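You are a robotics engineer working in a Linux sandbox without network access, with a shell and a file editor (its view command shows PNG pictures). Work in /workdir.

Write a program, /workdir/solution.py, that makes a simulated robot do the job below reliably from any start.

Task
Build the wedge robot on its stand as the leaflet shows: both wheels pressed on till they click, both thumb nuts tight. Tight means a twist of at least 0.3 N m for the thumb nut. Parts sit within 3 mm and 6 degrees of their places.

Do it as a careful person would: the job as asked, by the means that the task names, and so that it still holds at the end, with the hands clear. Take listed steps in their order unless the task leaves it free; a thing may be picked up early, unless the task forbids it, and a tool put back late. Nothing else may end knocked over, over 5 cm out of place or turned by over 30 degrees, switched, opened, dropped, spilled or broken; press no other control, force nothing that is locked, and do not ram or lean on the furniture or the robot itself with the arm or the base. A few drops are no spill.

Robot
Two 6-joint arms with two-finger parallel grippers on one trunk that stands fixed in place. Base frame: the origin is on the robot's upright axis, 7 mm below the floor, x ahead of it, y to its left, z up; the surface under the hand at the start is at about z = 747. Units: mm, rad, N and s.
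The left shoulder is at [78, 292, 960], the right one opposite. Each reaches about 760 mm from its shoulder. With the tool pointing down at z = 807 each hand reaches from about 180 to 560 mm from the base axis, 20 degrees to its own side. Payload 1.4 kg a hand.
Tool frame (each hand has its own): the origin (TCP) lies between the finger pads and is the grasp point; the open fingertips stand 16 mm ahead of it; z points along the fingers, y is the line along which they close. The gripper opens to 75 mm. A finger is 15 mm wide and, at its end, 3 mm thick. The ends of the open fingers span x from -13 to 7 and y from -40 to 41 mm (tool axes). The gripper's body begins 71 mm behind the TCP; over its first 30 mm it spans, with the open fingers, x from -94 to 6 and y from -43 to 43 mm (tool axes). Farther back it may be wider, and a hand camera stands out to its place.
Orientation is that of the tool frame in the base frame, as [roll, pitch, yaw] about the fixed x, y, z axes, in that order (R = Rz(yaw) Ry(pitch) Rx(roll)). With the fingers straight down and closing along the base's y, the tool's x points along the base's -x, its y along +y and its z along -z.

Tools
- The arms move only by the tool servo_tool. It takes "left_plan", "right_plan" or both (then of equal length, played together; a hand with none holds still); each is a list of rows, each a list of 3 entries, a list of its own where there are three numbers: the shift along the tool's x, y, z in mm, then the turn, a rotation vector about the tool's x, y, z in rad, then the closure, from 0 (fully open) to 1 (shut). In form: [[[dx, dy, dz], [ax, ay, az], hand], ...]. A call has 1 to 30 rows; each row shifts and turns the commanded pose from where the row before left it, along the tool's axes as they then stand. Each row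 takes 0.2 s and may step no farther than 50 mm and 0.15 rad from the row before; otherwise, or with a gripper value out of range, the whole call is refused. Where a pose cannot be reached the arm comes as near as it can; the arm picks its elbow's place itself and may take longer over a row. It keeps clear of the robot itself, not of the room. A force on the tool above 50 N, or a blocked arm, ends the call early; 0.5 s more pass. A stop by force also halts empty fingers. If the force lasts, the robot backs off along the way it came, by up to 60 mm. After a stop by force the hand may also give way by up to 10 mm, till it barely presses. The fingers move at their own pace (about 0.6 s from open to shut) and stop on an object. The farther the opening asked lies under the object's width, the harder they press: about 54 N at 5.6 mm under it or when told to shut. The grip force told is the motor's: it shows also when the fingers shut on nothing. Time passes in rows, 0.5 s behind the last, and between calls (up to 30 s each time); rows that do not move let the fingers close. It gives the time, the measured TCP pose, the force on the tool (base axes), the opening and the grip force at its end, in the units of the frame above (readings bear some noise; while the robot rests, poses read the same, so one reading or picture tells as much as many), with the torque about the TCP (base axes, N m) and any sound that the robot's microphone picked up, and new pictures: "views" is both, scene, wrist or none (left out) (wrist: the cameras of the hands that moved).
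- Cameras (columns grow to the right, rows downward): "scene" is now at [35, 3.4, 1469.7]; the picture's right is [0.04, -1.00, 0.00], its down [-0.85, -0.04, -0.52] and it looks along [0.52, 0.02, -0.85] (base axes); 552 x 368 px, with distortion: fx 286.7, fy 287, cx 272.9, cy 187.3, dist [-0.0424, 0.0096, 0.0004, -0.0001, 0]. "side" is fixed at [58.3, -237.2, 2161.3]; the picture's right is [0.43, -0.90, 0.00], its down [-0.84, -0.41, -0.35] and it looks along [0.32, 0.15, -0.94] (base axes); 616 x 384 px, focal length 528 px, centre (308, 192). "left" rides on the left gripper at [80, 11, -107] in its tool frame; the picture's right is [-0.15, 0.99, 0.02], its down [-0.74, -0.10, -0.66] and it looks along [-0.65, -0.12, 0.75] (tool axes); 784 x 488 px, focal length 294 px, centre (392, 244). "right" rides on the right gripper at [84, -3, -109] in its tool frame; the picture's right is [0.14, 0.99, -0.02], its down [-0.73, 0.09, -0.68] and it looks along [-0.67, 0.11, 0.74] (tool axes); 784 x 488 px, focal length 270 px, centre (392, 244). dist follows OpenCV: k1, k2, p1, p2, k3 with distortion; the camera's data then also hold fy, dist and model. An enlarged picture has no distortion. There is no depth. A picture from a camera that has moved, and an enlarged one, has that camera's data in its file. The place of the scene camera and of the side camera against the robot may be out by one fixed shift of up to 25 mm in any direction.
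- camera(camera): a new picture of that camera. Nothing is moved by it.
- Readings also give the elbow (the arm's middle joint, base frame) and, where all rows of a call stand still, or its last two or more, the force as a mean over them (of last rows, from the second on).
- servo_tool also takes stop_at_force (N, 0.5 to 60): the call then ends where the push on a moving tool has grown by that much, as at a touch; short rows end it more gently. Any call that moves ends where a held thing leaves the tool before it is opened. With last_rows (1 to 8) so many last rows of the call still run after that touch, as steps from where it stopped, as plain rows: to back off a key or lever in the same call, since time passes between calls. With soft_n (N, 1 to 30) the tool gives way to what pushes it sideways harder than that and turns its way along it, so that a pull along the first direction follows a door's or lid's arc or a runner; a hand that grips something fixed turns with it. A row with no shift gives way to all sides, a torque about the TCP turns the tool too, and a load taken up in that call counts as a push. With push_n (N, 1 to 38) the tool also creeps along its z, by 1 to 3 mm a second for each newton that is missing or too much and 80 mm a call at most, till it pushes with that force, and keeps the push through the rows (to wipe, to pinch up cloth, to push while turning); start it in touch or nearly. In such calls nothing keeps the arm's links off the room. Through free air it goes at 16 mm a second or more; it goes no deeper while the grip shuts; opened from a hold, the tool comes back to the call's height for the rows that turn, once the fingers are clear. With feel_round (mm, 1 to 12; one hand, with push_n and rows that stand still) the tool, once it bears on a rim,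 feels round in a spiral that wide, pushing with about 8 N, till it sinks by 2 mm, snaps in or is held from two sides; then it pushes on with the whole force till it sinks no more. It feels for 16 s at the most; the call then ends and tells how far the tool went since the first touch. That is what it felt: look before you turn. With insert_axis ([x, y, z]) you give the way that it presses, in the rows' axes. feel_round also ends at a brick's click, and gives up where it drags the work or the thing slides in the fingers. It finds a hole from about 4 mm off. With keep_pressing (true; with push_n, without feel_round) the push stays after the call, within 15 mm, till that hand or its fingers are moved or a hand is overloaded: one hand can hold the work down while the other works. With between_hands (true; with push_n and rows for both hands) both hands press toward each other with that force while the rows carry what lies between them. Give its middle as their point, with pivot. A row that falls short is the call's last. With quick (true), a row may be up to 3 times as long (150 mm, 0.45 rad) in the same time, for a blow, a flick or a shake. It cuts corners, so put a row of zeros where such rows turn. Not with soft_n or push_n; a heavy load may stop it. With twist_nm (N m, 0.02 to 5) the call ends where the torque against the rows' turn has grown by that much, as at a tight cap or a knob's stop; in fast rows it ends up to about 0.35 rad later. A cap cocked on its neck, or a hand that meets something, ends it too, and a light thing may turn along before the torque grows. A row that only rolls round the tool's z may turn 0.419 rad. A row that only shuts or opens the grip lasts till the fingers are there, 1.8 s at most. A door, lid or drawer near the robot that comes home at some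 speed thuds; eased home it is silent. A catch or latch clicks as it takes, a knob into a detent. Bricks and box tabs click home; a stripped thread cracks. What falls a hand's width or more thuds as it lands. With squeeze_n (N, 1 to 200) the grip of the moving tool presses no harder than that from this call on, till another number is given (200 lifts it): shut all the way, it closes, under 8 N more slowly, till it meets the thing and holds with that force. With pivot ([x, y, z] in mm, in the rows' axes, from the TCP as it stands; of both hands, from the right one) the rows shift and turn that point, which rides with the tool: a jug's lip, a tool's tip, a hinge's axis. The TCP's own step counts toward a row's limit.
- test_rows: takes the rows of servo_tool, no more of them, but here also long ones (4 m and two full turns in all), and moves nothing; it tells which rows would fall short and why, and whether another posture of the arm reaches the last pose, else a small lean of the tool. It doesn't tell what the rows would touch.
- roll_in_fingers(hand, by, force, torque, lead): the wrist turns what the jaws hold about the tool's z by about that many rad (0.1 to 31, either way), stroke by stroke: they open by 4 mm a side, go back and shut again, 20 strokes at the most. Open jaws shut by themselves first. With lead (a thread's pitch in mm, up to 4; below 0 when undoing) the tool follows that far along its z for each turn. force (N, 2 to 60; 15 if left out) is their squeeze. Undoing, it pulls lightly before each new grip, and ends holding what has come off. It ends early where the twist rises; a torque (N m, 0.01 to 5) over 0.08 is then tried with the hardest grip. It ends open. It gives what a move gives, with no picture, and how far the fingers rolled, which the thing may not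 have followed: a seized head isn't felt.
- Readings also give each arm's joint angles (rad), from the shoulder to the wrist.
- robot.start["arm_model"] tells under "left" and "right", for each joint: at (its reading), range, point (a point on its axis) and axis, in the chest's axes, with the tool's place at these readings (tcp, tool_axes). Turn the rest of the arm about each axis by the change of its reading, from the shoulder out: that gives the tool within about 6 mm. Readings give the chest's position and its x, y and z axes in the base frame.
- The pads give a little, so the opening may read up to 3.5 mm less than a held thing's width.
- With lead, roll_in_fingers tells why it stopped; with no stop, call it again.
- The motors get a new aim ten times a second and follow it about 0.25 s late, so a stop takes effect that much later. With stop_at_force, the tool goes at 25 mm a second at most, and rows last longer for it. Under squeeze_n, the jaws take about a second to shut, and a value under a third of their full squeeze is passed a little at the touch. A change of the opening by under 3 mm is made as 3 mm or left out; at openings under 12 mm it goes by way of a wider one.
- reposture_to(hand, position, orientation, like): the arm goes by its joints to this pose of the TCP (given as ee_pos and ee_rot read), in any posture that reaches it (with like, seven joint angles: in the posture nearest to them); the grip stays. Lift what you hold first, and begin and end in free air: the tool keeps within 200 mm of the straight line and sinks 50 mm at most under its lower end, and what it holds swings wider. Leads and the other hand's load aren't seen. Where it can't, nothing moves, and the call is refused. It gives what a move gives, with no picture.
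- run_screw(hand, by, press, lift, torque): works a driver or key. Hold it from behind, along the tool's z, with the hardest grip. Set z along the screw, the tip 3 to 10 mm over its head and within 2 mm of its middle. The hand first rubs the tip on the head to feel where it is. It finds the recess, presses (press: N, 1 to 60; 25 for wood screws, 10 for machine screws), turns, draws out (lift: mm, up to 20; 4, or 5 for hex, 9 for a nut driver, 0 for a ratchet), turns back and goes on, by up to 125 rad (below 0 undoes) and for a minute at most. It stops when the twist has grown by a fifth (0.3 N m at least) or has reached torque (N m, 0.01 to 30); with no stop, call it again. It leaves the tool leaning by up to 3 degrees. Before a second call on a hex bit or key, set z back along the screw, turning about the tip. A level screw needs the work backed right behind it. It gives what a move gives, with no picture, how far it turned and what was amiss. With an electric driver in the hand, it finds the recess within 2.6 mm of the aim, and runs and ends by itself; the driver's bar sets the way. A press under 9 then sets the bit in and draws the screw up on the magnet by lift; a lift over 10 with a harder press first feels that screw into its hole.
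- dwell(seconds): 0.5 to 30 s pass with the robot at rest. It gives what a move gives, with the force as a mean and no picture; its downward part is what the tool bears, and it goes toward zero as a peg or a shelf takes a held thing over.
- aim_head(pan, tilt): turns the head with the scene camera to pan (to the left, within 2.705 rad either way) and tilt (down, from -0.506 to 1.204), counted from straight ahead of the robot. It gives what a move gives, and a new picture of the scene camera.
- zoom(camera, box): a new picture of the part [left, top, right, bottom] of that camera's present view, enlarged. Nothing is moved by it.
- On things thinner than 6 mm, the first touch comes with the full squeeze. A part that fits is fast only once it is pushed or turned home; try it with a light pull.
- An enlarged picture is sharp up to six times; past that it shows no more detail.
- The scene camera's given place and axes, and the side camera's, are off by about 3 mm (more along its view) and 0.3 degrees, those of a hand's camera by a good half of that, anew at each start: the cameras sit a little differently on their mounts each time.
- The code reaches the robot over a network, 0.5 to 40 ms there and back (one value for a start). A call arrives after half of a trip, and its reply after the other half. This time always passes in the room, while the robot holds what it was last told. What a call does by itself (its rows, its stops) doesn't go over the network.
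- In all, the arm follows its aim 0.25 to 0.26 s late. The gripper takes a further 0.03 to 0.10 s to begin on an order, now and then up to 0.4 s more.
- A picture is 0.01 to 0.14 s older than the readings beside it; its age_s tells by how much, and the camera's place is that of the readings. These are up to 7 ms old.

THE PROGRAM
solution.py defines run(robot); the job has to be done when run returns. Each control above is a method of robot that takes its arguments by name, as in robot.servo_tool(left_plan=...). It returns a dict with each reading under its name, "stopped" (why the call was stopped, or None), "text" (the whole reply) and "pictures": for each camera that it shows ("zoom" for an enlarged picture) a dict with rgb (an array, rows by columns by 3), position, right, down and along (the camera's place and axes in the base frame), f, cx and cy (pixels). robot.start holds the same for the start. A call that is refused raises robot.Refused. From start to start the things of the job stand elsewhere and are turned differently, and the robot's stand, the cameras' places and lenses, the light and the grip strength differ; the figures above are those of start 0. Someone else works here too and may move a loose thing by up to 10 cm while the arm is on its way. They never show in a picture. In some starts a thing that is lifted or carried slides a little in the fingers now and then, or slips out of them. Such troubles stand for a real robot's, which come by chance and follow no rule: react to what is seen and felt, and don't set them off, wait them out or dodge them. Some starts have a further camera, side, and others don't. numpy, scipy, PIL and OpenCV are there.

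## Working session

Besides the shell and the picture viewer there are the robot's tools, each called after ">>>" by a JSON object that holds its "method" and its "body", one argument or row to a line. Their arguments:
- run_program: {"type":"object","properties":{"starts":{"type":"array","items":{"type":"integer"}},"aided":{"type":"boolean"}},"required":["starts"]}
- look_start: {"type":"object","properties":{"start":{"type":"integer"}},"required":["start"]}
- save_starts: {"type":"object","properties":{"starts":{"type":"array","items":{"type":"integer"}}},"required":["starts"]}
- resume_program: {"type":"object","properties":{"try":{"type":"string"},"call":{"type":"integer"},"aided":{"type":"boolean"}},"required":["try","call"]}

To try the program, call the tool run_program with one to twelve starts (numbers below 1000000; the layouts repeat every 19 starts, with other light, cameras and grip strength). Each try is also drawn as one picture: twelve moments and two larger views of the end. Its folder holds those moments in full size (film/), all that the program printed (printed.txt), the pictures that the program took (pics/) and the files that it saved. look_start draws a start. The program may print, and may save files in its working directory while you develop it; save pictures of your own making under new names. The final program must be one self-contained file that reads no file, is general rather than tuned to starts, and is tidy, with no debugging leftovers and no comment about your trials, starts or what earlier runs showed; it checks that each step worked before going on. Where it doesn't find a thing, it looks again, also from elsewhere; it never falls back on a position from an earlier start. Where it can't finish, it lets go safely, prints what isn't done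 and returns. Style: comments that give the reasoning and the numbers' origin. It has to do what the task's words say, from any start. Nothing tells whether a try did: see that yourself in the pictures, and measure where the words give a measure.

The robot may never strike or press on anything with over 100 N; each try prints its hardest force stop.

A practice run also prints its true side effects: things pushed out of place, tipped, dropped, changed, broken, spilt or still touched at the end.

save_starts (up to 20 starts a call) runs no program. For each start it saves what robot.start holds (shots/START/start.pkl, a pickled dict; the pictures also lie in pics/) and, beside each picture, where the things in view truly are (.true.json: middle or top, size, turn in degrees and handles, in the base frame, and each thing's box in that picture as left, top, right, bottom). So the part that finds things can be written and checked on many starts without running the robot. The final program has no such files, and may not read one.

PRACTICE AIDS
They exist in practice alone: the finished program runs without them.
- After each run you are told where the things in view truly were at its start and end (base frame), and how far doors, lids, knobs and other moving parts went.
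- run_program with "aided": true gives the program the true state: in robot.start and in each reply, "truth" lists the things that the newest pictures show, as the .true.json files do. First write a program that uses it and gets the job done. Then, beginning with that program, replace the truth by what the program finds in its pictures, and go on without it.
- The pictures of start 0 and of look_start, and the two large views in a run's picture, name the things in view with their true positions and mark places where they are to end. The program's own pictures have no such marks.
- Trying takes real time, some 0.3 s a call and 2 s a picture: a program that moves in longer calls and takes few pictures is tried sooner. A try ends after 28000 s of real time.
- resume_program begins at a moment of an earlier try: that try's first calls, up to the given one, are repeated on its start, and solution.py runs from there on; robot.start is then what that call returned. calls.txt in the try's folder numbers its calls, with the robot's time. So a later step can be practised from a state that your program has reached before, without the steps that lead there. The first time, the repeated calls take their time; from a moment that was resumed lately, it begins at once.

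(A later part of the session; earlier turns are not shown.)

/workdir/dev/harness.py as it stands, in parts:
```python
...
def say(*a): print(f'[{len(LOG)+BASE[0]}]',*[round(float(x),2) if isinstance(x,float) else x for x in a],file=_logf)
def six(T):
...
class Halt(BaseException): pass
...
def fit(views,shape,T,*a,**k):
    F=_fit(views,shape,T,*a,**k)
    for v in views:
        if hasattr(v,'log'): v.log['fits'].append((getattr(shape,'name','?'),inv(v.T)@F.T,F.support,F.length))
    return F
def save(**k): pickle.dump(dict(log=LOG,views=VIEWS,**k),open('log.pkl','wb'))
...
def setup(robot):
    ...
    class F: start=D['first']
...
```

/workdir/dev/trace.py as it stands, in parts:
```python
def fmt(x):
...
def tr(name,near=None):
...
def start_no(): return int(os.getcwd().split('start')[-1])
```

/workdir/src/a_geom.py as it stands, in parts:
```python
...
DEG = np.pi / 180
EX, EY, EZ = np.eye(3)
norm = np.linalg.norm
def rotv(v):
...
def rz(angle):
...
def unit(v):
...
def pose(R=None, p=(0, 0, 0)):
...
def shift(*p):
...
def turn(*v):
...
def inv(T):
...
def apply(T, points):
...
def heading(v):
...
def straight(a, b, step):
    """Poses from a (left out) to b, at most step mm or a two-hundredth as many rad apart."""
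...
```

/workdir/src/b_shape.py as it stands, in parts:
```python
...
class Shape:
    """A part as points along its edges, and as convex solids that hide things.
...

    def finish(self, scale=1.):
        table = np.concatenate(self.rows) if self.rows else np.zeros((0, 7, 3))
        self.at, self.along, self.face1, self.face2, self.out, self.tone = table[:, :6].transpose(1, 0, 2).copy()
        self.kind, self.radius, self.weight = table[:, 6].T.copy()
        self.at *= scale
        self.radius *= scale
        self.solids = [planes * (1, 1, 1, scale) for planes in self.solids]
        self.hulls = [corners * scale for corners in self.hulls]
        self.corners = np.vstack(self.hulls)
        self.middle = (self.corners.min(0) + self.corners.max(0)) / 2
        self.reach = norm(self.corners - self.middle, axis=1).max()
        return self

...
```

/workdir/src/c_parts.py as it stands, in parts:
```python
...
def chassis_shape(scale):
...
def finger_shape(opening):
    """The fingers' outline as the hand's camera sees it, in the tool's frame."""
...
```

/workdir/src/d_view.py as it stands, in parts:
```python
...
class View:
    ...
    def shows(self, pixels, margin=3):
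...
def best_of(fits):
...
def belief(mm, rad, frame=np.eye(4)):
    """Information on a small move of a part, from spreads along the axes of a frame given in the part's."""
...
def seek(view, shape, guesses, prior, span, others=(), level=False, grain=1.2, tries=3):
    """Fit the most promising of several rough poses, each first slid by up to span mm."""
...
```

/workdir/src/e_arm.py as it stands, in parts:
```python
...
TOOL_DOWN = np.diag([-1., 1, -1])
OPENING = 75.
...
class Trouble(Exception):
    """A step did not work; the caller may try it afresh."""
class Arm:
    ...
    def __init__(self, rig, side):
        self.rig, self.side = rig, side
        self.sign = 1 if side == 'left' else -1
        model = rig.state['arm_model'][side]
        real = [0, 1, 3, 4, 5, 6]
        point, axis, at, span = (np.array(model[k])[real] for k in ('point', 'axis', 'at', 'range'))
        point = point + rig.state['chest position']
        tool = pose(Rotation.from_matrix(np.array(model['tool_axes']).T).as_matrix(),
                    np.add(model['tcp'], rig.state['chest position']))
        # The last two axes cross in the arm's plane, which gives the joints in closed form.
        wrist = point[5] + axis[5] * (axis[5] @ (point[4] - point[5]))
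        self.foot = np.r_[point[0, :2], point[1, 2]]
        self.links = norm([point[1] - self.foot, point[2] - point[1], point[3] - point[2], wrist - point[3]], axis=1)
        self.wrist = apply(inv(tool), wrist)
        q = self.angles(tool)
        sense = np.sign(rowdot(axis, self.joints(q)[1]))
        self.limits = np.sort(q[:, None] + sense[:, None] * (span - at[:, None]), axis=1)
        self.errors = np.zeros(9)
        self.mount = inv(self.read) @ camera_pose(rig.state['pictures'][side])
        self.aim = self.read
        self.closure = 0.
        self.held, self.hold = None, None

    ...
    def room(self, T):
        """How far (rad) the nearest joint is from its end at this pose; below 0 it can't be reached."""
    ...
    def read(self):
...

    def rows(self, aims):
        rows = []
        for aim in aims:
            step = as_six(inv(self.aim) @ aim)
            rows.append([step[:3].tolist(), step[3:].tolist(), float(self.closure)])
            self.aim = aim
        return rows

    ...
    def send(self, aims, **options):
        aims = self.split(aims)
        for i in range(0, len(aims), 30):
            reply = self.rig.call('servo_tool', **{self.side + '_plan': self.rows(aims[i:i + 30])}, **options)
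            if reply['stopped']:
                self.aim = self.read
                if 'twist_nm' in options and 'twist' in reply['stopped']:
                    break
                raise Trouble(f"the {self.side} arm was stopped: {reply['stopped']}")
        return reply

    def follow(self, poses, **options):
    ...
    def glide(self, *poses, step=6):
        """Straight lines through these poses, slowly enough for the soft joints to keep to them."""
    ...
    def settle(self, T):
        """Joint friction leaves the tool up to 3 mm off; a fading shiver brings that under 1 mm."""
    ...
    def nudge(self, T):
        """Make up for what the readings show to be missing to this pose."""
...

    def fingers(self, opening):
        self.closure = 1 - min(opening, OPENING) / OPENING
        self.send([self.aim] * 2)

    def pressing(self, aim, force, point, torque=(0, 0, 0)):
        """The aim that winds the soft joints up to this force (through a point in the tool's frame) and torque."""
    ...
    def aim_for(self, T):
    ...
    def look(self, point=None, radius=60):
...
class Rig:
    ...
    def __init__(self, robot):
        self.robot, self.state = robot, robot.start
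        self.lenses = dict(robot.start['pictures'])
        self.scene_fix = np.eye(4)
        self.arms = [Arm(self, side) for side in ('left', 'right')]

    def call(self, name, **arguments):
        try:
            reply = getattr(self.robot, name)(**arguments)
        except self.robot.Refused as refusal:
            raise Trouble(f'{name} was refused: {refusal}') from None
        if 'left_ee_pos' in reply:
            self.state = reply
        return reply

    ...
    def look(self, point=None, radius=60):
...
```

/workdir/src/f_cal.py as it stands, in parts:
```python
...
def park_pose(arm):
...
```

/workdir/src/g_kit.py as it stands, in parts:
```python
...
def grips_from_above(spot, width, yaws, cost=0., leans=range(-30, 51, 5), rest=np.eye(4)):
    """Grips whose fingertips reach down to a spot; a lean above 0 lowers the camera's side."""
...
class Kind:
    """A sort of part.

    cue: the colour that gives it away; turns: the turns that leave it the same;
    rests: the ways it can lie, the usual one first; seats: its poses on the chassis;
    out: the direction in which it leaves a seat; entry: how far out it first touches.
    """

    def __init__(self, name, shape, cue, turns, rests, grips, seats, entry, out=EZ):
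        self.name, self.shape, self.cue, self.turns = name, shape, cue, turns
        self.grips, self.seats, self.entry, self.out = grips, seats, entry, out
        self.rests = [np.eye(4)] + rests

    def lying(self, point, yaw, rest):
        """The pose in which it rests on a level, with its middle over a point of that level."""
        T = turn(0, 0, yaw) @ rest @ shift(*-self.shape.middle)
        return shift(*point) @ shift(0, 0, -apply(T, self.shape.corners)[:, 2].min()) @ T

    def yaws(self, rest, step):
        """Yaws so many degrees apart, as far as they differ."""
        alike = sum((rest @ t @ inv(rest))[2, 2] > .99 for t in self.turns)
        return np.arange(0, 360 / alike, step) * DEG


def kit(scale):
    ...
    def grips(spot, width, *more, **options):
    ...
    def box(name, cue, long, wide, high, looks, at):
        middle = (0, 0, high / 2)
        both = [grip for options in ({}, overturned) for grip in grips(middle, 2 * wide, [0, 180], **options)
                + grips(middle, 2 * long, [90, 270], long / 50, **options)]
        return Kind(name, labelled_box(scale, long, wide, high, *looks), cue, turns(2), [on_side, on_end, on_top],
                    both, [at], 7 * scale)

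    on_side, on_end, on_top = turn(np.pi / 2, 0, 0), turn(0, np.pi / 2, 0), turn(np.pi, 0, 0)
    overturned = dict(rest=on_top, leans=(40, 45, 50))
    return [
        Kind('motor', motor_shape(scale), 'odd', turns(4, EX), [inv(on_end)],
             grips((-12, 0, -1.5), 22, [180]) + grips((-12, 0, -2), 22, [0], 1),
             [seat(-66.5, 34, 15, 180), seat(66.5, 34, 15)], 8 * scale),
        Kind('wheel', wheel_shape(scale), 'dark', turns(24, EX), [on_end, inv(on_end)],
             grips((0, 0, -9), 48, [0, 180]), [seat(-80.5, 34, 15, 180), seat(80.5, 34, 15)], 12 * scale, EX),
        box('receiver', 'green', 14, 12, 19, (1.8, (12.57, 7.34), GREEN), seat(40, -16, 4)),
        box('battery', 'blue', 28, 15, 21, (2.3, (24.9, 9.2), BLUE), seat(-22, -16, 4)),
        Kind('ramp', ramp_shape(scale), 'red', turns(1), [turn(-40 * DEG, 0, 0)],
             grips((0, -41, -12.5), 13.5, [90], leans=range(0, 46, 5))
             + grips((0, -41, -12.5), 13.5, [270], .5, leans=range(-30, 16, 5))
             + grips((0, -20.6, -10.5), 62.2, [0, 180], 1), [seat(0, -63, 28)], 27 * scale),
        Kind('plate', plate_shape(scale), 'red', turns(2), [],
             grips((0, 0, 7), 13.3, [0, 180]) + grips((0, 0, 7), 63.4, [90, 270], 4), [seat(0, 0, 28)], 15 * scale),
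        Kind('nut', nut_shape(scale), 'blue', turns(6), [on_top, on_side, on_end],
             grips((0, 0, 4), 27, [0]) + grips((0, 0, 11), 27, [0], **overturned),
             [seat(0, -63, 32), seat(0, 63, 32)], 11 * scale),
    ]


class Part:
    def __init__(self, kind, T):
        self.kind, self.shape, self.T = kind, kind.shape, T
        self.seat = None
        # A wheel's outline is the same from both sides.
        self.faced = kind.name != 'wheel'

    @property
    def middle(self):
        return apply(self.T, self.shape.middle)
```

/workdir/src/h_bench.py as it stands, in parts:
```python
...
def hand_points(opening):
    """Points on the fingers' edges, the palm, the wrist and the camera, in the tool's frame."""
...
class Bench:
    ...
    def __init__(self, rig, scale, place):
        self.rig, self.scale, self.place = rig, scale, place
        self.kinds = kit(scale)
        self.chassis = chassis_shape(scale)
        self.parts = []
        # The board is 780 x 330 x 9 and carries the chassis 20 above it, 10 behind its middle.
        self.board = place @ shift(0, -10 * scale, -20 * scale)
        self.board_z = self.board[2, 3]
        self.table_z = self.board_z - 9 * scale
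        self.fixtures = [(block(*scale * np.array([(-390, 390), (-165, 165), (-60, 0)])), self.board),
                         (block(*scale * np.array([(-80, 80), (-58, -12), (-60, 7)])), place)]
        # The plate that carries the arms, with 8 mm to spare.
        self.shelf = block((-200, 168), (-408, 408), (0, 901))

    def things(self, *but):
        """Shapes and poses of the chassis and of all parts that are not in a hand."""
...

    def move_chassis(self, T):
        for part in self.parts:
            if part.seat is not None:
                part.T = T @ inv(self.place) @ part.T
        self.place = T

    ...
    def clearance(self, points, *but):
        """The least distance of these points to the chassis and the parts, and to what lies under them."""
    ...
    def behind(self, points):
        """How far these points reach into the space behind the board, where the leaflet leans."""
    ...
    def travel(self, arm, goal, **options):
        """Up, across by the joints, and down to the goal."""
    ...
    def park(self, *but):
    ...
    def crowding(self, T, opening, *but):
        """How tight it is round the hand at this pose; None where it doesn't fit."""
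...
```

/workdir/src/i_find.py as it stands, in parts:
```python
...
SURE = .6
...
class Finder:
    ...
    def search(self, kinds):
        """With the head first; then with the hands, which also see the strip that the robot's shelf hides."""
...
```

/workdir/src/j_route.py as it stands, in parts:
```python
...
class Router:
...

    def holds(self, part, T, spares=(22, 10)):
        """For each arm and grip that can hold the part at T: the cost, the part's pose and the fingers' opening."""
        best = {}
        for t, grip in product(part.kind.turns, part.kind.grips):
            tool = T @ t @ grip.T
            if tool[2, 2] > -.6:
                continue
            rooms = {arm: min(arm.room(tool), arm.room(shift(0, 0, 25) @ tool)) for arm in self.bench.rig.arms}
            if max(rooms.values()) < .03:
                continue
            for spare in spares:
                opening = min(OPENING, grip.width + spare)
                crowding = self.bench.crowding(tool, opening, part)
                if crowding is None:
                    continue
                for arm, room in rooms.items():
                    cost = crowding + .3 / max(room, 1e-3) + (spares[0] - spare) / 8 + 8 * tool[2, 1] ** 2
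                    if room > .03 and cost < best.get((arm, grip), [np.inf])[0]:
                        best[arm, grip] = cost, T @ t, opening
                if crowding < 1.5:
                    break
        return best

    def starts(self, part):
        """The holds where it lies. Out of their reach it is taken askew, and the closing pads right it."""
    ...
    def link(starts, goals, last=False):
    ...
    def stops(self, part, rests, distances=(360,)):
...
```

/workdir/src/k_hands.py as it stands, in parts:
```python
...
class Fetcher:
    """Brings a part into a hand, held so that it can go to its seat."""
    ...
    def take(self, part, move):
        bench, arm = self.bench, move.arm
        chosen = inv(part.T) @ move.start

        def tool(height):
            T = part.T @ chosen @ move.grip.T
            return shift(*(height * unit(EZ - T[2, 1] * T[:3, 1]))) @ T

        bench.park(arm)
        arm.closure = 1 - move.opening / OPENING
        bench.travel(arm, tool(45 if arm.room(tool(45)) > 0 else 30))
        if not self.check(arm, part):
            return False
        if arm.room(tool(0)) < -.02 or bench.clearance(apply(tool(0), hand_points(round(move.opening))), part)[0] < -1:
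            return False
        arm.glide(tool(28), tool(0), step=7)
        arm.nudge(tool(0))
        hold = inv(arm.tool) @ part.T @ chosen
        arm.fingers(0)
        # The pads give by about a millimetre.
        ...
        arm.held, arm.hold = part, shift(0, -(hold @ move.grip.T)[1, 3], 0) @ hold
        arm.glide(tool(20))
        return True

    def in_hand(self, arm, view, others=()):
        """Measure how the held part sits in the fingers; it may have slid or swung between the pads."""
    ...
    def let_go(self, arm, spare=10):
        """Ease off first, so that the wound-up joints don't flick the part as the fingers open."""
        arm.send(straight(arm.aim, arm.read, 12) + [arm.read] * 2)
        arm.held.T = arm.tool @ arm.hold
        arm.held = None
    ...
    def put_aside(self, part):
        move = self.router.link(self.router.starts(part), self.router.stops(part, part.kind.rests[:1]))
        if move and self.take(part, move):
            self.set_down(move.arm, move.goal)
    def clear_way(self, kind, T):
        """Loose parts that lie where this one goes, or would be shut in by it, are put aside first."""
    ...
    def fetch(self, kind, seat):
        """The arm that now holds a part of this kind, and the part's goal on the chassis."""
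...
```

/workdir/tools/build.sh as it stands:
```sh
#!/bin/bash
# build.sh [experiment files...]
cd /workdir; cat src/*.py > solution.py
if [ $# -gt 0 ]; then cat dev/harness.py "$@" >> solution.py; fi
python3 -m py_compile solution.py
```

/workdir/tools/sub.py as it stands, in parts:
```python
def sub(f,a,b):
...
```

View /workdir/tmp/a.png

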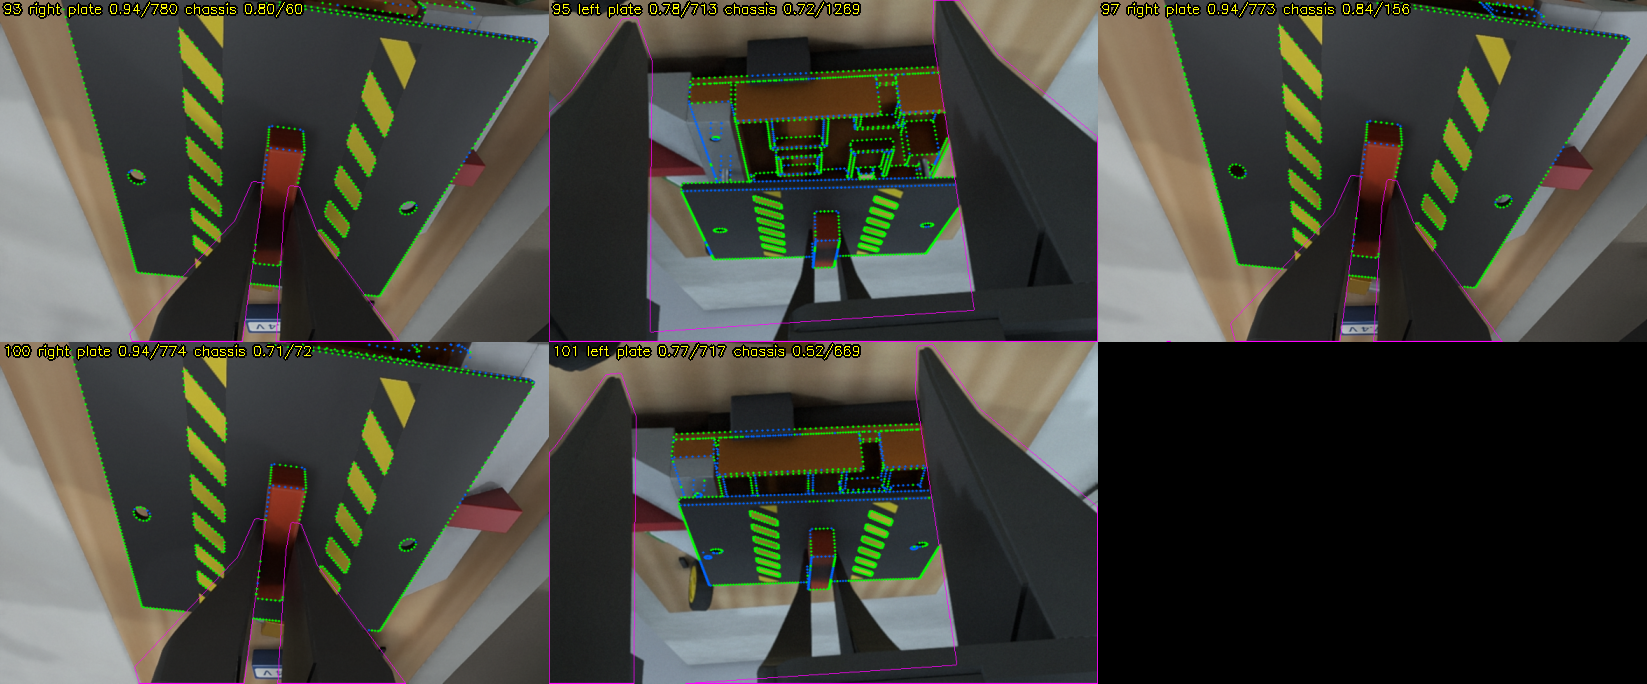

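```bash
cd /workdir && cat > tmp/ed.py <<'EOF'
exec(open('tools/sub.py').read())
sub('b_shape.py','''    def finish(self, scale=1.):
        table = np.concatenate(self.rows) if self.rows else np.zeros((0, 7, 3))
        self.at, self.along, self.face1, self.face2, self.out, self.tone = table[:, :6].transpose(1, 0, 2).copy()
        self.kind, self.radius, self.weight = table[:, 6].T.copy()
''','''    def include(self, other, T):
        """Add a finished shape at a pose."""
        table = other.table.copy()
        table[:, :5] = table[:, :5] @ T[:3, :3].T
        table[:, 0] += T[:3, 3]
        table[:, 6, 2] *= other.step / self.step
        self.rows.append(table)
        self.solids += [planes @ inv(T) for planes in other.solids]
        self.hulls += [apply(T, corners) for corners in other.hulls]

    def finish(self, scale=1.):
        self.table = np.concatenate(self.rows) if self.rows else np.zeros((0, 7, 3))
        self.at, self.along, self.face1, self.face2, self.out, self.tone = self.table[:, :6].transpose(1, 0, 2)
        self.kind, self.radius, self.weight = self.table[:, 6].T
''')
sub('h_bench.py','''        self.chassis = chassis_shape(scale)
''','''        self.chassis = self.assembly = chassis_shape(scale)
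        self.home = place
''')
sub('h_bench.py','''    def move_chassis(self, T):''','''    def loose(self, *but):
        return self.things(*but, *(part for part in self.parts if part.seat is not None))[1:]

    def mounted(self, part, seat):
        """From now on the part counts to the chassis, and helps to find it in pictures."""
        part.seat = seat
        whole = Shape(self.chassis.step)
        whole.include(self.assembly, np.eye(4))
        whole.include(part.shape, inv(self.place) @ part.T)
        self.assembly = whole.finish()

    def move_chassis(self, T):''')
sub('k_hands.py','''        move = self.router.link(self.router.starts(part), self.router.stops(part, part.kind.rests[:1]))
''','''        router, starts = self.router, self.router.starts(part)
        moves = [move for stop in router.stops(part, part.kind.rests[:1]) if (move := router.link(starts, stop))]
        move = min(moves, key=lambda move: move.cost, default=None)
''')
sub('k_hands.py','''        arm.glide(tool(20))
        return True''','''        arm.source = part.T @ chosen
        arm.glide(tool(20))
        return True''')
sub('e_arm.py','self.held, self.hold = None, None','self.held, self.hold, self.source = None, None, None')
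sub('e_arm.py','''                if 'twist_nm' in options and 'twist' in reply['stopped']:
                    break
''','')
sub('e_arm.py','''    def fingers(self, opening):
        self.closure = 1 - min(opening, OPENING) / OPENING
        self.send([self.aim] * 2)
''','''    def fingers(self, opening, **options):
        self.closure = 1 - min(opening, OPENING) / OPENING
        self.send([self.aim] * 2, **options)

    def ease(self):
        """Unwind the joints, so that they don't flick anything as the fingers open."""
        self.send(straight(self.aim, self.read, 12) + [self.read] * 2)
''')
sub('e_arm.py','''    def rows(self, aims):''','''    @property
    def torque(self):
        return np.array(self.rig.state[self.side + '_torque'])

    def rows(self, aims):''')
sub('e_arm.py','''        self.scene_fix = np.eye(4)
''','''        self.scene_fix = np.eye(4)
        self.clicks = 0
''')
sub('e_arm.py','''        if 'left_ee_pos' in reply:''','''        self.clicks += 'click' in reply['text']
        if 'left_ee_pos' in reply:''')
sub('k_hands.py','''        """Ease off first, so that the wound-up joints don't flick the part as the fingers open."""
        arm.send(straight(arm.aim, arm.read, 12) + [arm.read] * 2)
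''','''        arm.ease()
''')
sub('j_route.py','''    def holds(self, part, T, spares=(22, 10)):''','''    def holds(self, part, T, spares=(22, 10), grips=None):''')
sub('j_route.py','''product(part.kind.turns, part.kind.grips):''','''product([np.eye(4)], grips) if grips else product(part.kind.turns, part.kind.grips):''')
EOF
python3 tmp/ed.py
cat > src/l_build.py <<'EOF'


# ------------------------------------------------------ seating the parts

def lock(view, shape, T, others):
    """Fit something large that is known to some millimetres."""
    prior, ray = belief(3, .012), unit(apply(T, shape.middle) - view.T[:3, 3])
    found = best_of([fit([view], shape, T, prior, 2.5, others), fit([view], shape, T, prior, 6, others)])
    for span, enough in ((9, .75), (20, SURE)):
        if found.support < enough:
            guesses = [shift(*(ray * farther * span)) @ T for farther in (-.45, 0, .45)]
            found = best_of([found, seek(view, shape, guesses, prior, span, others, grain=.9)])
    return found


class Placer:
    """Brings a held part into its seat."""

    def __init__(self, bench, fetcher):
        self.bench, self.fetcher = bench, fetcher

    def locate(self, view, others):
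        """The chassis in a view, or None where too little of it shows."""
        found = lock(view, self.bench.assembly, self.bench.place, others)
        return found.T if found.support > SURE and found.length > 180 else None

    def watch(self, arm):
        """The other hand looks from the side, where the held part hides the chassis from its own hand's camera."""
        bench, part = self.bench, arm.held
        other, = (a for a in bench.rig.arms if a is not arm)
        middle = apply(bench.place, 25 * EZ)
        if norm(other.tool[:3, 3] - park_pose(other)[:3, 3]) < 50:
            busy = apply(arm.tool, hand_points(round(arm.width)))
            options = []
            for way, distance, lean in product(range(50, 131, 10), (190, 220, 250), (10, 20)):
                R = rz(other.sign * (way - 180) * DEG) @ TOOL_DOWN
                T = pose(R @ rotv([0, -lean * DEG, 0]), middle + distance * R[:, 0] + 55 * EZ)
                points = apply(T, hand_points(OPENING))
                apart = norm(points[::3, None] - busy[::3], axis=2).min()
                if other.room(T) > .05 and min(bench.clearance(points)) > 12 and apart > 60:
                    options.append((abs(way - 90) + distance / 2 - lean + bench.behind(points), T))
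            if not options:
                return None
            other.closure = 0.
            bench.travel(other, min(options, key=lambda option: option[0])[1])
        view = other.look(middle, 100)
        held = arm.tool @ arm.hold
        seen = lock(view, part.shape, held, bench.things() + [(finger_shape(round(arm.width)), arm.tool)])
        chassis = self.locate(view, bench.loose() + [(part.shape, seen.T)])
        if chassis is None or seen.support < SURE:
            return None
        return held @ inv(seen.T) @ chassis

    def gauge(self, arm, goal):
        """The held part's pose against its goal. Both come from one picture, so the arm's errors drop out."""
        bench, part = self.bench, arm.held
        middle = apply(arm.tool @ arm.hold, part.shape.middle)
        view = arm.look((2 * middle + bench.place[:3, 3]) / 3, max(65, .8 * part.shape.reach))
        self.fetcher.in_hand(arm, view, bench.things())
        chassis = None
        if part.kind.name != 'plate':
            chassis = self.locate(view, bench.loose() + [(part.shape, arm.tool @ arm.hold)])
        if chassis is None:
            chassis = self.watch(arm)
        if chassis is not None:
            bench.move_chassis(chassis)
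        return inv(bench.place @ goal) @ arm.tool @ arm.hold

    def tool_for(self, arm, goal, offset):
        return self.bench.place @ goal @ shift(*offset) @ inv(arm.hold)

    def stir(self, arm, goal, rows, depths, radii, forces):
        """Press the part toward its seat while the aim circles, as one feels a peg into its hole.

        Depth, radius and force are given at these rows and run evenly between them.
        """
        kind, seat = arm.held.kind, self.bench.place @ goal
        across = np.roll(kind.out, 1)
        point = apply(arm.hold, np.zeros(3) if kind.name == 'ramp' else kind.shape.middle)
        aims = []
        for row in range(rows[-1]):
            depth, radius, force = (np.interp(row, rows, values) for values in (depths, radii, forces))
            offset = depth * kind.out + rotv(row * np.pi / 3 * kind.out) @ across * radius
            # A part that goes on two studs has to find its heading as well.
            twist = .005 * radius * np.sin(.45 * row) * (kind.name in ('ramp', 'plate'))
            aim = arm.aim_for(seat @ shift(*offset) @ turn(0, 0, twist) @ inv(arm.hold))
            aims.append(arm.pressing(aim, -force * seat[:3, :3] @ kind.out, point))
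        arm.send(aims)
        return self.gauge(arm, goal)[:3, 3] @ kind.out

    def start(self, arm, goal):
        """Line the held part up and get it started in its seat; returns how far it has yet to go."""
        bench, kind = self.bench, arm.held.kind
        way = [(kind.entry + 5) * kind.out]
        if kind.name == 'motor':
            # The shaft goes down the wall's slot while the gearbox keeps 5 mm off the wall's top.
            way = [(-5, 0, 30), (-5, 0, 18), (-2, 0, 11)]
        bench.travel(arm, shift(0, 0, 2) @ self.tool_for(arm, goal, way[0] + 8 * kind.out))
        self.gauge(arm, goal)
        # Friction keeps the part some 3 mm inside the aim's circle. The force stays under
        # the 6 N from which the board slides on the table.
        for wide, force in ((3.5, 1.5), (6, 2.5), (7.5, 3), (9, 3.5)):
            seated = self.tool_for(arm, goal, np.zeros(3))
            if arm.room(seated) < -.03 or min(bench.clearance(apply(seated, hand_points(round(arm.width))))) < -1:
                raise Trouble(f'the {kind.name} sits badly in the fingers')
            arm.settle(self.tool_for(arm, goal, way[0]))
            self.gauge(arm, goal)
            if way[1:]:
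                arm.glide(*(self.tool_for(arm, goal, offset) for offset in way), step=3)
            depth = self.stir(arm, goal, (3, 14, 20, 34, 50, 60),
                              (np.dot(way[-1], kind.out),) + tuple(kind.entry - d for d in (0, 2, 3, 4, 5)),
                              (0, 2.5, 2.5, wide, 2, 0), (0, 0, force / 2, force / 2, force, force))
            if depth < kind.entry - 2.5:
                return depth
            arm.glide(*(self.tool_for(arm, goal, offset) for offset in way[::-1]))
        raise Trouble(f'the {kind.name} does not find its seat')

    def insert(self, arm, goal):
        """A force that meets nothing throws the soft wrist aside, so it is put on only where the part sticks."""
        depth, force = self.start(arm, goal), arm.held.kind.force
        for share in (0, .5, 1):
            depth = self.stir(arm, goal, (0, 18, 26, 30), (depth - 3, -2, -1, 0), (2, 2.5, 1, 0),
                              (share * force, share * force, force, force))
            if depth < 3:
                break

    def inspect(self, arm, part, goal):
        """The pose of a part against its goal, as this hand sees it after letting go."""
        bench = self.bench
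        view = arm.look((2 * part.middle + bench.place[:3, 3]) / 3, max(70, part.shape.reach))
        found = lock(view, part.shape, part.T, bench.things(part))
        if found.support < SURE:
            raise Trouble(f'the {part.kind.name} is not where it was left')
        part.T = found.T
        chassis = self.locate(view, bench.loose())
        if chassis is not None:
            bench.move_chassis(chassis)
        return inv(bench.place @ goal) @ found.T
EOF
python3 - <<'EOF'
exec(open('/workdir/tools/sub.py').read())
sub('g_kit.py','''entry: how far out it first touches.
''','''entry: how far out it first touches;
    force: the push (N) that seats it.
''')
sub('g_kit.py','seats, entry, out=EZ):','seats, entry, force, out=EZ):')
sub('g_kit.py','self.grips, self.seats, self.entry, self.out = grips, seats, entry, out','self.grips, self.seats, self.entry, self.force, self.out = grips, seats, entry, force, out')
sub('g_kit.py','[at], 7 * scale)','[at], 7 * scale, 12)')
sub('g_kit.py','8 * scale),','8 * scale, 10),')
sub('g_kit.py','12 * scale, EX)','12 * scale, 2.5, EX)')
sub('g_kit.py','27 * scale)','27 * scale, 2.5)')
sub('g_kit.py','15 * scale)','15 * scale, 4)')
sub('g_kit.py','11 * scale)','11 * scale, 2)')
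EOF
sed -i 's/Builder/Placer/g' dev/trace.py
sed -i "s/getattr(shape,'name','?')/getattr(shape,'name','chassis' if len(shape.at)>500 else '?')/" dev/harness.py
cat > dev/x9.py <<'EOF'
LIMIT[:]=[520,1500]
def simple(P,K,seat):
    bench=P.bench; F=P.fetcher; F.clear_way(K,bench.place@seat); arm,goal=F.fetch(K,seat); part=arm.held
    P.insert(arm,goal); F.let_go(arm); P.inspect(arm,part,goal)
    if K.name=='wheel':
        s=bench.scale; grips=grips_from_above(s*np.array([-25,0,0]),69*s,[90,270])
        H=F.router.holds(part,bench.place@seat,[10],grips); (arm,grip),(c,_,op)=min(H.items(),key=lambda i:i[0][1].cost+i[1][0]+(i[0][0] is not arm))
        say('squeeze',arm.side,c,grip.cost,len(H)); bench.park(arm); arm.closure=0.
        def tool(h): return bench.place@seat@shift(0,0,h)@grip.T
        bench.travel(arm,tool(32)); P.inspect(arm,part,goal); arm.settle(tool(28)); arm.glide(tool(0),step=4); arm.nudge(tool(0)); P.inspect(arm,part,goal); say('tool miss',fmt(inv(tool(0))@arm.tool))
        for f in (3,10,20,35,200):
            arm.fingers(0,squeeze_n=f); arm.send([arm.aim]*3); say('sq',f,arm.width/s,bench.rig.clicks,bench.rig.state[arm.side+'_gripper_force'])
        arm.look(); arm.ease(); arm.fingers(75); arm.glide(tool(32)); P.inspect(arm,part,goal); say(tr('motor',part.middle))
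    bench.mounted(part,seat)
def nut(P,K,seat):
    bench=P.bench; F=P.fetcher; arm,goal=F.fetch(K,seat); part=arm.held; h=P.start(arm,goal); F.let_go(arm); rel=P.inspect(arm,part,seat)
    opts=[]
    for a,grip in product(bench.rig.arms,K.grips[:17]):
        ok=[a.room(T)>.04 and (bench.crowding(T,38,part) or 99)<3 for y in range(0,360,10) for T in [bench.place@seat@turn(0,0,y*DEG)@grip.T]]
        for lo in range(36):
            n=(ok*2+[False])[lo:].index(False)
            if n>6 and not ok[lo-1]: opts.append((min(n,22)/6-.3*grip.cost,a,grip,lo*10,(lo+n-1)*10))
    _,arm,grip,lo,hi=max(opts,key=lambda o:o[0]); say('strokes',arm.side,grip.cost,lo,hi); bench.park(arm)
    def tool(y,h): return bench.place@seat@shift(0,0,h)@turn(0,0,y*DEG)@grip.T
    def arc(a,b): return list(np.linspace(a,b,int(abs(a-b)/7.5)+2))+[b]
    y=hi-(hi-heading(rel[:3,0])/DEG)%60; h=rel[2,3]; arm.closure=1-38/75
    bench.travel(arm,tool(y,h+25)); P.inspect(arm,part,seat); arm.glide(tool(y,h)); total=0; sq=(8,12)[start_no()%2]
    for n in range(16):
        arm.nudge(tool(y,h)); arm.fingers(0,squeeze_n=sq); arm.held=part; arm.hold=inv(grip.T); w=arm.width
        end=y-(y-lo)//60*60
        arm.send([arm.pressing(arm.aim_for(tool(a,h-.5)),-2*EZ,arm.hold[:3,3]) for a in arc(y,end)]); total+=y-end
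        say('turned',total,'torque',arm.torque,'lag',six(inv(arm.read)@arm.aim)[3:],w,arm.width); tq=arm.torque[2]
        rel=P.gauge(arm,seat@turn(0,0,end*DEG)); h=rel[2,3]
        arm.ease(); arm.fingers(38); y=hi-(hi-end-heading(rel[:3,0])/DEG)%60
        arm.follow([tool(a,h) for a in arc(end,y)])
        if tq>.2: break
    arm.nudge(tool(y,h)); arm.fingers(0,squeeze_n=200); arm.hold=inv(grip.T)
    for k in range(14):
        arm.send([arm.pressing(arm.aim_for(tool(y-3*k,h-.5)),-2*EZ,arm.hold[:3,3])]*3); say('step',3*k,arm.torque,'yaw',heading((inv(tool(y,h))@arm.tool)[:3,0])/DEG,arm.width)
        if k%4==0: P.gauge(arm,seat@turn(0,0,y*DEG))
        if arm.torque[2]>1.3: break
    F.let_go(arm); P.inspect(arm,part,seat@turn(0,0,y*DEG)); bench.mounted(part,seat)
def run(robot):
    try:
        bench=setup(robot); P=Placer(bench,Fetcher(bench)); K=bench.kinds; P.fetcher.finder.search(K)
        if start_no() in(4,21):
            for k in K[:4]:
                for seat in k.seats: simple(P,k,seat)
        else:
            simple(P,K[4],K[4].seats[0]); simple(P,K[5],K[5].seats[0]); nut(P,K[6],K[6].seats[start_no()==0])
    except (Exception,Halt): say(traceback.format_exc()[-600:])
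    finally: save(place=bench.place,scale=bench.scale)
EOF
tools/build.sh dev/trace.py dev/x9.py
```

```text
(no output)
```

```bash
cd /workdir && tools/build.sh dev/trace.py dev/x9.py && wc -l solution.py && grep -c "class Placer" solution.py
```

```text
1987 solution.py
1
```

>>> {"method": "run_program", "body": {
  "starts": [4,21,0,37],
  "aided": true
}}

```text
start 4: the program ran to its end; ended at 131 s after 62 calls; force stops 0; side effects: none; picture: runs/018_start4/film.png
truly, at the start (base frame, mm): gear motor middle [409.0, 140.0, 755.0], turned -118.0 degrees; gear motor middle [419.0, -170.0, 755.0], turned 122.0 degrees; battery pack middle [338.0, 117.0, 754.0], turned -67.0 degrees; radio receiver middle [305.0, -245.0, 753.0], turned 177.0 degrees; front ramp middle [538.0, 144.0, 760.0], turned -110.0 degrees; top plate middle [527.0, -359.0, 754.0], turned -171.0 degrees; robot wheel middle [340.0, 194.0, 767.0], turned -7.0 degrees; robot wheel middle [328.0, -205.0, 767.0], turned 178.0 degrees; thumb nut middle [461.0, 275.0, 751.0], turned -149.0 degrees; thumb nut middle [263.0, -375.0, 751.0], turned 162.0 degrees; robot chassis middle [439.0, -9.0, 785.0], turned -92.0 degrees; wedge work board middle [429.0, -8.0, 753.0], turned -92.0 degrees
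truly, at the end (base frame, mm): gear motor middle [384.0, 154.0, 755.0], turned 174.0 degrees; gear motor middle [419.0, -170.0, 755.0], turned 122.0 degrees; battery pack middle [338.0, 117.0, 754.0], turned -67.0 degrees; radio receiver middle [305.0, -245.0, 753.0], turned 177.0 degrees; front ramp middle [538.0, 144.0, 760.0], turned -110.0 degrees; top plate middle [527.0, -359.0, 754.0], turned -171.0 degrees; robot wheel middle [340.0, 194.0, 768.0], turned -7.0 degrees; robot wheel middle [328.0, -205.0, 768.0], turned 178.0 degrees; thumb nut middle [461.0, 275.0, 751.0], turned -149.0 degrees; thumb nut middle [263.0, -375.0, 751.0], turned 162.0 degrees; robot chassis middle [439.0, -9.0, 785.0], turned -92.0 degrees; wedge work board middle [429.0, -8.0, 753.0], turned -92.0 degrees; wedge robot leaflet middle [758.0, 96.0, 867.0], turned -85.0 degrees

start 21: the program ran to its end; ended at 596 s after 259 calls; force stops 0; side effects: the hand isn't clear of wedge battery; picture: runs/018_start21/film.png
truly, at the start (base frame, mm): gear motor middle [392.0, 50.0, 757.0], turned 102.0 degrees; gear motor middle [437.0, -214.0, 757.0], turned -100.0 degrees; battery pack middle [358.0, 182.0, 757.0], turned -55.0 degrees; radio receiver middle [388.0, -436.0, 756.0], turned -170.0 degrees; front ramp middle [458.0, 253.0, 762.0], turned -5.0 degrees; top plate middle [524.0, -336.0, 757.0], turned 99.0 degrees; robot wheel middle [287.0, 112.0, 770.0], turned 121.0 degrees; robot wheel middle [341.0, -304.0, 770.0], turned 8.0 degrees; thumb nut middle [363.0, -246.0, 754.0], turned 140.0 degrees; thumb nut middle [244.0, 101.0, 754.0], turned 126.0 degrees; robot chassis middle [419.0, -70.0, 788.0], turned -82.0 degrees; wedge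 work board middle [409.0, -71.0, 755.0], turned -82.0 degrees
truly, at the end (base frame, mm): gear motor middle [444.0, -13.0, 781.0], turned 7.0 degrees; gear motor middle [460.0, -117.0, 781.0], turned -170.0 degrees; battery pack middle [400.0, -51.0, 781.0], turned -81.0 degrees; radio receiver middle [409.0, -112.0, 780.0], turned -81.0 degrees; front ramp middle [458.0, 253.0, 762.0], turned -5.0 degrees; top plate middle [524.0, -336.0, 757.0], turned 99.0 degrees; robot wheel middle [440.0, 14.0, 781.0], turned 10.0 degrees; robot wheel middle [464.0, -144.0, 781.0], turned 8.0 degrees; thumb nut middle [363.0, -246.0, 754.0], turned 140.0 degrees; thumb nut middle [244.0, 101.0, 754.0], turned 126.0 degrees; robot chassis middle [419.0, -70.0, 788.0], turned -81.0 degrees; wedge work board middle [409.0, -71.0, 755.0], turned -82.0 degrees; wedge robot leaflet middle [739.0, -4.0, 870.0], turned -69.0 degrees

start 0: the program ran to its end; ended at 294 s after 131 calls; force stops 0; side effects: the hand isn't clear of wedge nut1; picture: runs/018_start0/film.png
truly, at the start (base frame, mm): gear motor middle [453.0, 94.0, 766.0], turned 116.0 degrees; gear motor middle [474.0, -191.0, 766.0], turned 36.0 degrees; battery pack middle [311.0, 316.0, 766.0], turned 39.0 degrees; radio receiver middle [305.0, 28.0, 765.0], turned 59.0 degrees; front ramp middle [540.0, 228.0, 771.0], turned -67.0 degrees; top plate middle [602.0, -316.0, 766.0], turned 46.0 degrees; robot wheel middle [346.0, 153.0, 778.0], turned 86.0 degrees; robot wheel middle [413.0, -258.0, 778.0], turned -52.0 degrees; thumb nut middle [468.0, -351.0, 763.0], turned -172.0 degrees; thumb nut middle [477.0, -273.0, 763.0], turned -169.0 degrees; robot chassis middle [478.0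, -36.0, 796.0], turned -81.0 degrees; wedge work board middle [468.0, -37.0, 764.0], turned -81.0 degrees
truly, at the end (base frame, mm): gear motor middle [453.0, 94.0, 766.0], turned 116.0 degrees; gear motor middle [474.0, -191.0, 766.0], turned 36.0 degrees; battery pack middle [311.0, 316.0, 766.0], turned 39.0 degrees; radio receiver middle [305.0, 28.0, 765.0], turned 59.0 degrees; front ramp middle [387.0, -49.0, 786.0], turned -81.0 degrees; top plate middle [471.0, -35.0, 812.0], turned 99.0 degrees; robot wheel middle [346.0, 153.0, 779.0], turned 86.0 degrees; robot wheel middle [413.0, -258.0, 779.0], turned -52.0 degrees; thumb nut middle [468.0, -351.0, 763.0], turned -172.0 degrees; thumb nut middle [415.0, -376.0, 763.0], turned 151.0 degrees; robot chassis middle [472.0, -36.0, 796.0], turned -81.0 degrees; wedge work board middle [468.0, -37.0, 764.0], turned -81.0 degrees

start 37: the program ran to its end; ended at 270 s after 112 calls; force stops 0; side effects: the hand isn't clear of wedge lid; picture: runs/018_start37/film.png
truly, at the start (base frame, mm): gear motor middle [396.0, 128.0, 768.0], turned 167.0 degrees; gear motor middle [354.0, -144.0, 768.0], turned -35.0 degrees; battery pack middle [393.0, 199.0, 768.0], turned 6.0 degrees; radio receiver middle [286.0, -84.0, 767.0], turned 107.0 degrees; front ramp middle [551.0, 280.0, 773.0], turned -164.0 degrees; top plate middle [438.0, -359.0, 768.0], turned 101.0 degrees; robot wheel middle [316.0, 161.0, 780.0], turned 115.0 degrees; robot wheel middle [287.0, -193.0, 780.0], turned -114.0 degrees; thumb nut middle [297.0, -122.0, 765.0], turned 85.0 degrees; thumb nut middle [298.0, 14.0, 765.0], turned -65.0 degrees; robot chassis middle [397.0, -13.0, 797.0], turned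 -94.0 degrees; wedge work board middle [388.0, -12.0, 766.0], turned -94.0 degrees
truly, at the end (base frame, mm): gear motor middle [396.0, 128.0, 768.0], turned 167.0 degrees; gear motor middle [354.0, -144.0, 768.0], turned -35.0 degrees; battery pack middle [393.0, 199.0, 768.0], turned 6.0 degrees; radio receiver middle [285.0, -85.0, 767.0], turned 107.0 degrees; front ramp middle [309.0, -6.0, 789.0], turned -94.0 degrees; top plate middle [392.0, -12.0, 814.0], turned -95.0 degrees; robot wheel middle [316.0, 161.0, 780.0], turned 115.0 degrees; robot wheel middle [287.0, -193.0, 780.0], turned -114.0 degrees; thumb nut middle [297.0, -122.0, 765.0], turned 85.0 degrees; thumb nut middle [298.0, 14.0, 765.0], turned -65.0 degrees; robot chassis middle [392.0, -12.0, 797.0], turned -94.0 degrees; wedge work board middle [388.0, -12.0, 766.0], turned -94.0 degrees; wedge robot leaflet middle [727.0, -77.0, 882.0], turned -105.0 degrees
```

```bash
cd /workdir && cat > tools/log.sh <<'EOF'
#!/bin/bash
# log.sh run from to [width]
awk -v a=${2:-0} -v b=${3:-9999} '{ if (match($0,/^\[[0-9]+\]/)) n=substr($0,2,RLENGTH-2)+0; if (n>=a && n<=b) print }' /workdir/runs/$1/dev.txt | sed 's/  */ /g; s/\[ /[/g; s/\. / /g; s/, / /g' | cut -c1-${4:-170}
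EOF
chmod +x tools/log.sh; tools/log.sh 018_start4 55; echo; tools/log.sh 018_start21 95 | grep -v "check\|take\|identify" | head -70
```

```text
[57] check True motor@[398 143 754.] faced True moto 0.87/217
[61] take True width 21.1
[62] STOP servo_tool stopped in row 4 (left hand): the held thing left the tool; the commanded pose is now the measured one
[62] TEXT stopped in row 4 (left hand): the held thing left the tool; the commanded pose is now the measured one
[62] s + [b] + straight(b goal 15) + [goal] **options)
 ~~~~~~~~~~^^^^^^^^^^^^^^^^^^^^^^^^^^^^^^^^^^^^^^^^^^^^^^^^^^^^^^^^^^^^^^^^^^^^^^^^^^^^^^^^^^^^^^^^
 File "solution.py" line 774 in follow
 return self.send([self.aim_for(T) for T in poses] **options)
 ~~~~~~~~~^^^^^^^^^^^^^^^^^^^^^^^^^^^^^^^^^^^^^^^^^^^^^
 File "solution.py" line 770 in send
 raise Trouble(f"the {self.side} arm was stopped: {reply['stopped']}")
<run_path>.Trouble: the left arm was stopped: stopped in row 4 (left hand): the held thing left the tool; the commanded pose is now the measured one


[99] gauge [-3.5 -2.1 45.3 0.3 0.3 -0.4] moto 0.75/142 chas 0.79/1570 F[-0 0 -1.] motor[458 -114 828] y5 t90 chassis[419 -69 788] y-81 t0
[101] gauge [-3.3 -2 27.4 -0.8 -0.1 0.1] moto 0.79/140 chas 0.80/1412 F[-1 -1 -1.] motor[458 -114 810] y-124 t90 chassis[419 -69 788] y-81 t0
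[105] gauge [-0.7 -0.1 3.6 0.1 0.2 0.4] moto 0.75/112 chas 0.73/1181 F[-1 -0 0.] motor[459 -116 786] y21 t90 chassis[418 -69 788] y-82 t0
[107] gauge [-0.7 -0.2 -0.7 -0.2 -0 0 ] moto 0.80/108 chas 0.73/1135 F[-0 0 10.] motor[459 -116 781] y19 t90 chassis[418 -69 788] y-82 t0
[111] inspect [-0.3 -0 -0.4 -0.4 -0.4 0.1] moto 0.84/176 chas 0.73/1569 motor[460 -116 781] y13 t90 chassis[418 -69 788] y-82 t0
[111] next_move wheel@[284 110 767.] left cost 1.6 w 48 open 70 lean -5 last False to [364 102 770.]
[126] set_down 
[126] next_move wheel@[366 98 771.] right cost 3.3 w 48 open 70 lean 0 last True to [442 14 782.]
[139] gauge [25 -2.5 7.6 -0.3 -0.2 0.2] whee 0.92/219 chas 0.78/966 F[3 2 -0.] wheel[437 40 789] y5 t89 chassis[418 -69 788] y-82 t0
[141] gauge [17.9 0.5 0.9 0.1 -0.1 0.4] whee 0.90/205 chas 0.79/1024 F[1 0 -0.] wheel[437 33 782] y6 t89 chassis[418 -69 788] y-82 t0
[144] gauge [2.2 0.8 -1 0.3 1.5 -0.4] whee 0.98/84 chas 0.76/1123 F[2 4 -0.] wheel[439 15 781] y10 t90 chassis[418 -70 788] y-82 t0
[146] gauge [1.5 -0 1.7 -0.2 -0.6 -0.1] whee 0.96/87 chas 0.78/1144 F[1 2 -1.] wheel[440 14 784] y4 t89 chassis[419 -71 788] y-82 t0
[150] inspect [1.6 0.1 0.2 -0.3 -1 0.1] whee 0.83/120 chas 0.82/1296 wheel[440 14 783] y2 t88 chassis[419 -71 788] y-82 t0
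[150] squeeze right 2.26 0.25 20
[152] inspect [1 -0.3 1 -0.1 -1.9 0.8] whee 0.99/129 chas 0.63/1478 wheel[440 14 783] y2 t88 chassis[419 -71 788] y-82 t0
[157] inspect [1 0.5 1.9 -0.5 -1.9 0.8] whee 0.89/122 chas 0.63/1301 wheel[440 14 783] y2 t88 chassis[419 -71 788] y-82 t0
[157] tool miss [1.6 0.3 0.8 0.1 -0.6 0.2]
[159] sq 3 68.73 0 6.0
[161] sq 10 68.73 0 9.4
[163] sq 20 68.13 0 17.4
[164] TEXT heard: snap
[165] sq 35 67.33 0 30.1
[167] sq 200 67.33 0 50.0
[172] inspect [-0 -0.1 -0.6 -0.1 -0.4 0.9] whee 0.85/137 chas 0.62/1436 wheel[440 14 781] y10 t90 chassis[419 -70 788] y-82 t0
[172] motor[445 -13 781] y12 t90
[172] next_move wheel@[346 -306 771.] right cost 2.6 w 48 open 70 lean -0 last True to [467 -146 782.]
[179] gauge [26 2.4 5.1 0.4 0.8 -0.2] whee 0.93/219 chas 0.80/970 F[0 -0 -0.] wheel[470 -170 786] y8 t90 chassis[419 -70 788] y-82 t0
[181] gauge [16.6 -1.5 -1.7 0 -0.1 -0.1] whee 0.88/204 chas 0.81/1095 F[-0 -0 -0.] wheel[465 -162 779] y4 t89 chassis[419 -70 788] y-82 t0
[184] gauge [2.6 0 -0.6 0.1 1.6 0.9] whee 0.98/93 chas 0.80/1219 F[0 -0 0.] wheel[464 -146 781] y11 t90 chassis[419 -70 788] y-82 t0
[186] gauge [1.2 -0 -0.2 0.4 -0 0.3] whee 0.96/80 chas 0.78/1245 F[-1 -2 -1.] wheel[464 -144 782] y3 t89 chassis[419 -69 788] y-81 t0
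[190] inspect [1.7 0.3 -1.4 0.4 0 0.5] whee 0.78/124 chas 0.81/1411 wheel[464 -145 781] y7 t90 chassis[419 -69 788] y-81 t0
[190] squeeze right 2.1 0.06 15
[192] inspect [1.5 -0.1 -0.4 1 -1.5 -0.6] whee 0.88/55 chas 0.69/1745 wheel[464 -145 781] y7 t90 chassis[419 -69 788] y-81 t0
[196] inspect [1.5 -0 -0.6 0.9 -1.5 -0.9] whee 0.82/47 chas 0.61/1570 wheel[464 -145 781] y7 t90 chassis[419 -69 788] y-81 t0
[196] tool miss [-0.5 -0.8 0.5 -0.3 -0.3 -0.1]
[198] sq 3 68.73 0 7.3
[200] sq 10 68.73 0 7.5
[202] sq 20 68.43 0 18.4
[203] TEXT heard: snap
[204] sq 35 67.33 0 29.8
[206] sq 200 67.03 0 49.4
[211] inspect [0.6 -0.5 0.5 0.9 -1.6 -1.1] whee 0.87/54 chas 0.64/1690 wheel[464 -144 781] y8 t90 chassis[419 -70 788] y-82 t0
[211] motor[460 -116 781] y-170 t90
[211] next_move receiver@[398 -442 750.] right cost 2.7 w 24 open 46 lean 5 last True to [411 -113 770.]
[219] gauge [1.7 -1.2 26.5 -1.2 -0.1 -0.3] rece 0.90/104 chas 0.77/1604 F[-1 0 -0.] receiver[410 -111 808] y-82 t1 chassis[419 -70 788] y-82 t0
[221] gauge [1.9 1.1 11.2 0.5 -0.2 0 ] rece 0.92/102 chas 0.76/1493 F[-1 -1 -1.] receiver[408 -111 793] y-82 t1 chassis[419 -70 788] y-82 t0
[224] gauge [1.2 -1.4 6 -0.4 0.1 0.1] rece 0.89/103 chas 0.74/1447 F[-2 -0 2.] receiver[411 -111 787] y-81 t1 chassis[419 -70 788] y-82 t0
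[227] gauge [1.4 0.4 10.4 0.4 -0.4 0.1] rece 0.90/103 chas 0.75/1466 F[-0 -0 -0.] receiver[409 -112 792] y-82 t1 chassis[419 -70 788] y-82 t0
[230] gauge [1.3 0.3 0.1 0.1 -0.7 0.1] rece 0.95/76 chas 0.73/1348 F[-0 -0 1.] receiver[409 -112 781] y-81 t1 chassis[419 -70 788] y-81 t0
[232] gauge [1.1 0.2 0.1 0.4 -0.4 0.2] rece 0.94/70 chas 0.74/1369 F[-2 -0 12.] receiver[409 -112 780] y-81 t1 chassis[419 -70 788] y-81 t0
[236] inspect [0.6 0.1 -0.3 0.3 -0.6 0.6] rece 0.94/129 chas 0.71/1675 receiver[409 -112 780] y-81 t0 chassis[419 -70 788] y-81 t0
[236] next_move battery@[358 179 758.] left cost 2.9 w 30 open 52 lean 10 last True to [402 -53 771.]
[248] gauge [0.1 -3.8 26.8 0.7 0.2 0.3] batt 0.98/192 chas 0.75/1575 F[2 0 0.] battery[404 -50 808] y-81 t0 chassis[419 -70 788] y-81 t0
[250] gauge [-1.4 -1.1 11.7 -0 0.5 -0.1] batt 0.98/193 chas 0.73/1568 F[1 -0 -1.] battery[401 -52 793] y-81 t1 chassis[419 -70 788] y-81 t0
[253] gauge [-0.7 0.2 3.6 0.1 0.6 0 ] batt 0.79/194 chas 0.72/1508 F[1 -1 2.] battery[400 -51 785] y-81 t0 chassis[419 -70 788] y-81 t0
[255] gauge [-0.7 0.4 -0.2 0.7 -0.3 -0 ] batt 0.99/155 chas 0.72/1541 F[1 -2 11.] battery[400 -51 781] y-81 t1 chassis[419 -70 788] y-81 t0
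[259] inspect [-1.4 0.2 -0.6 0.3 -1.1 -0 ] batt 0.94/264 chas 0.69/1874 battery[400 -51 781] y-81 t1 chassis[419 -70 788] y-81 t0
```

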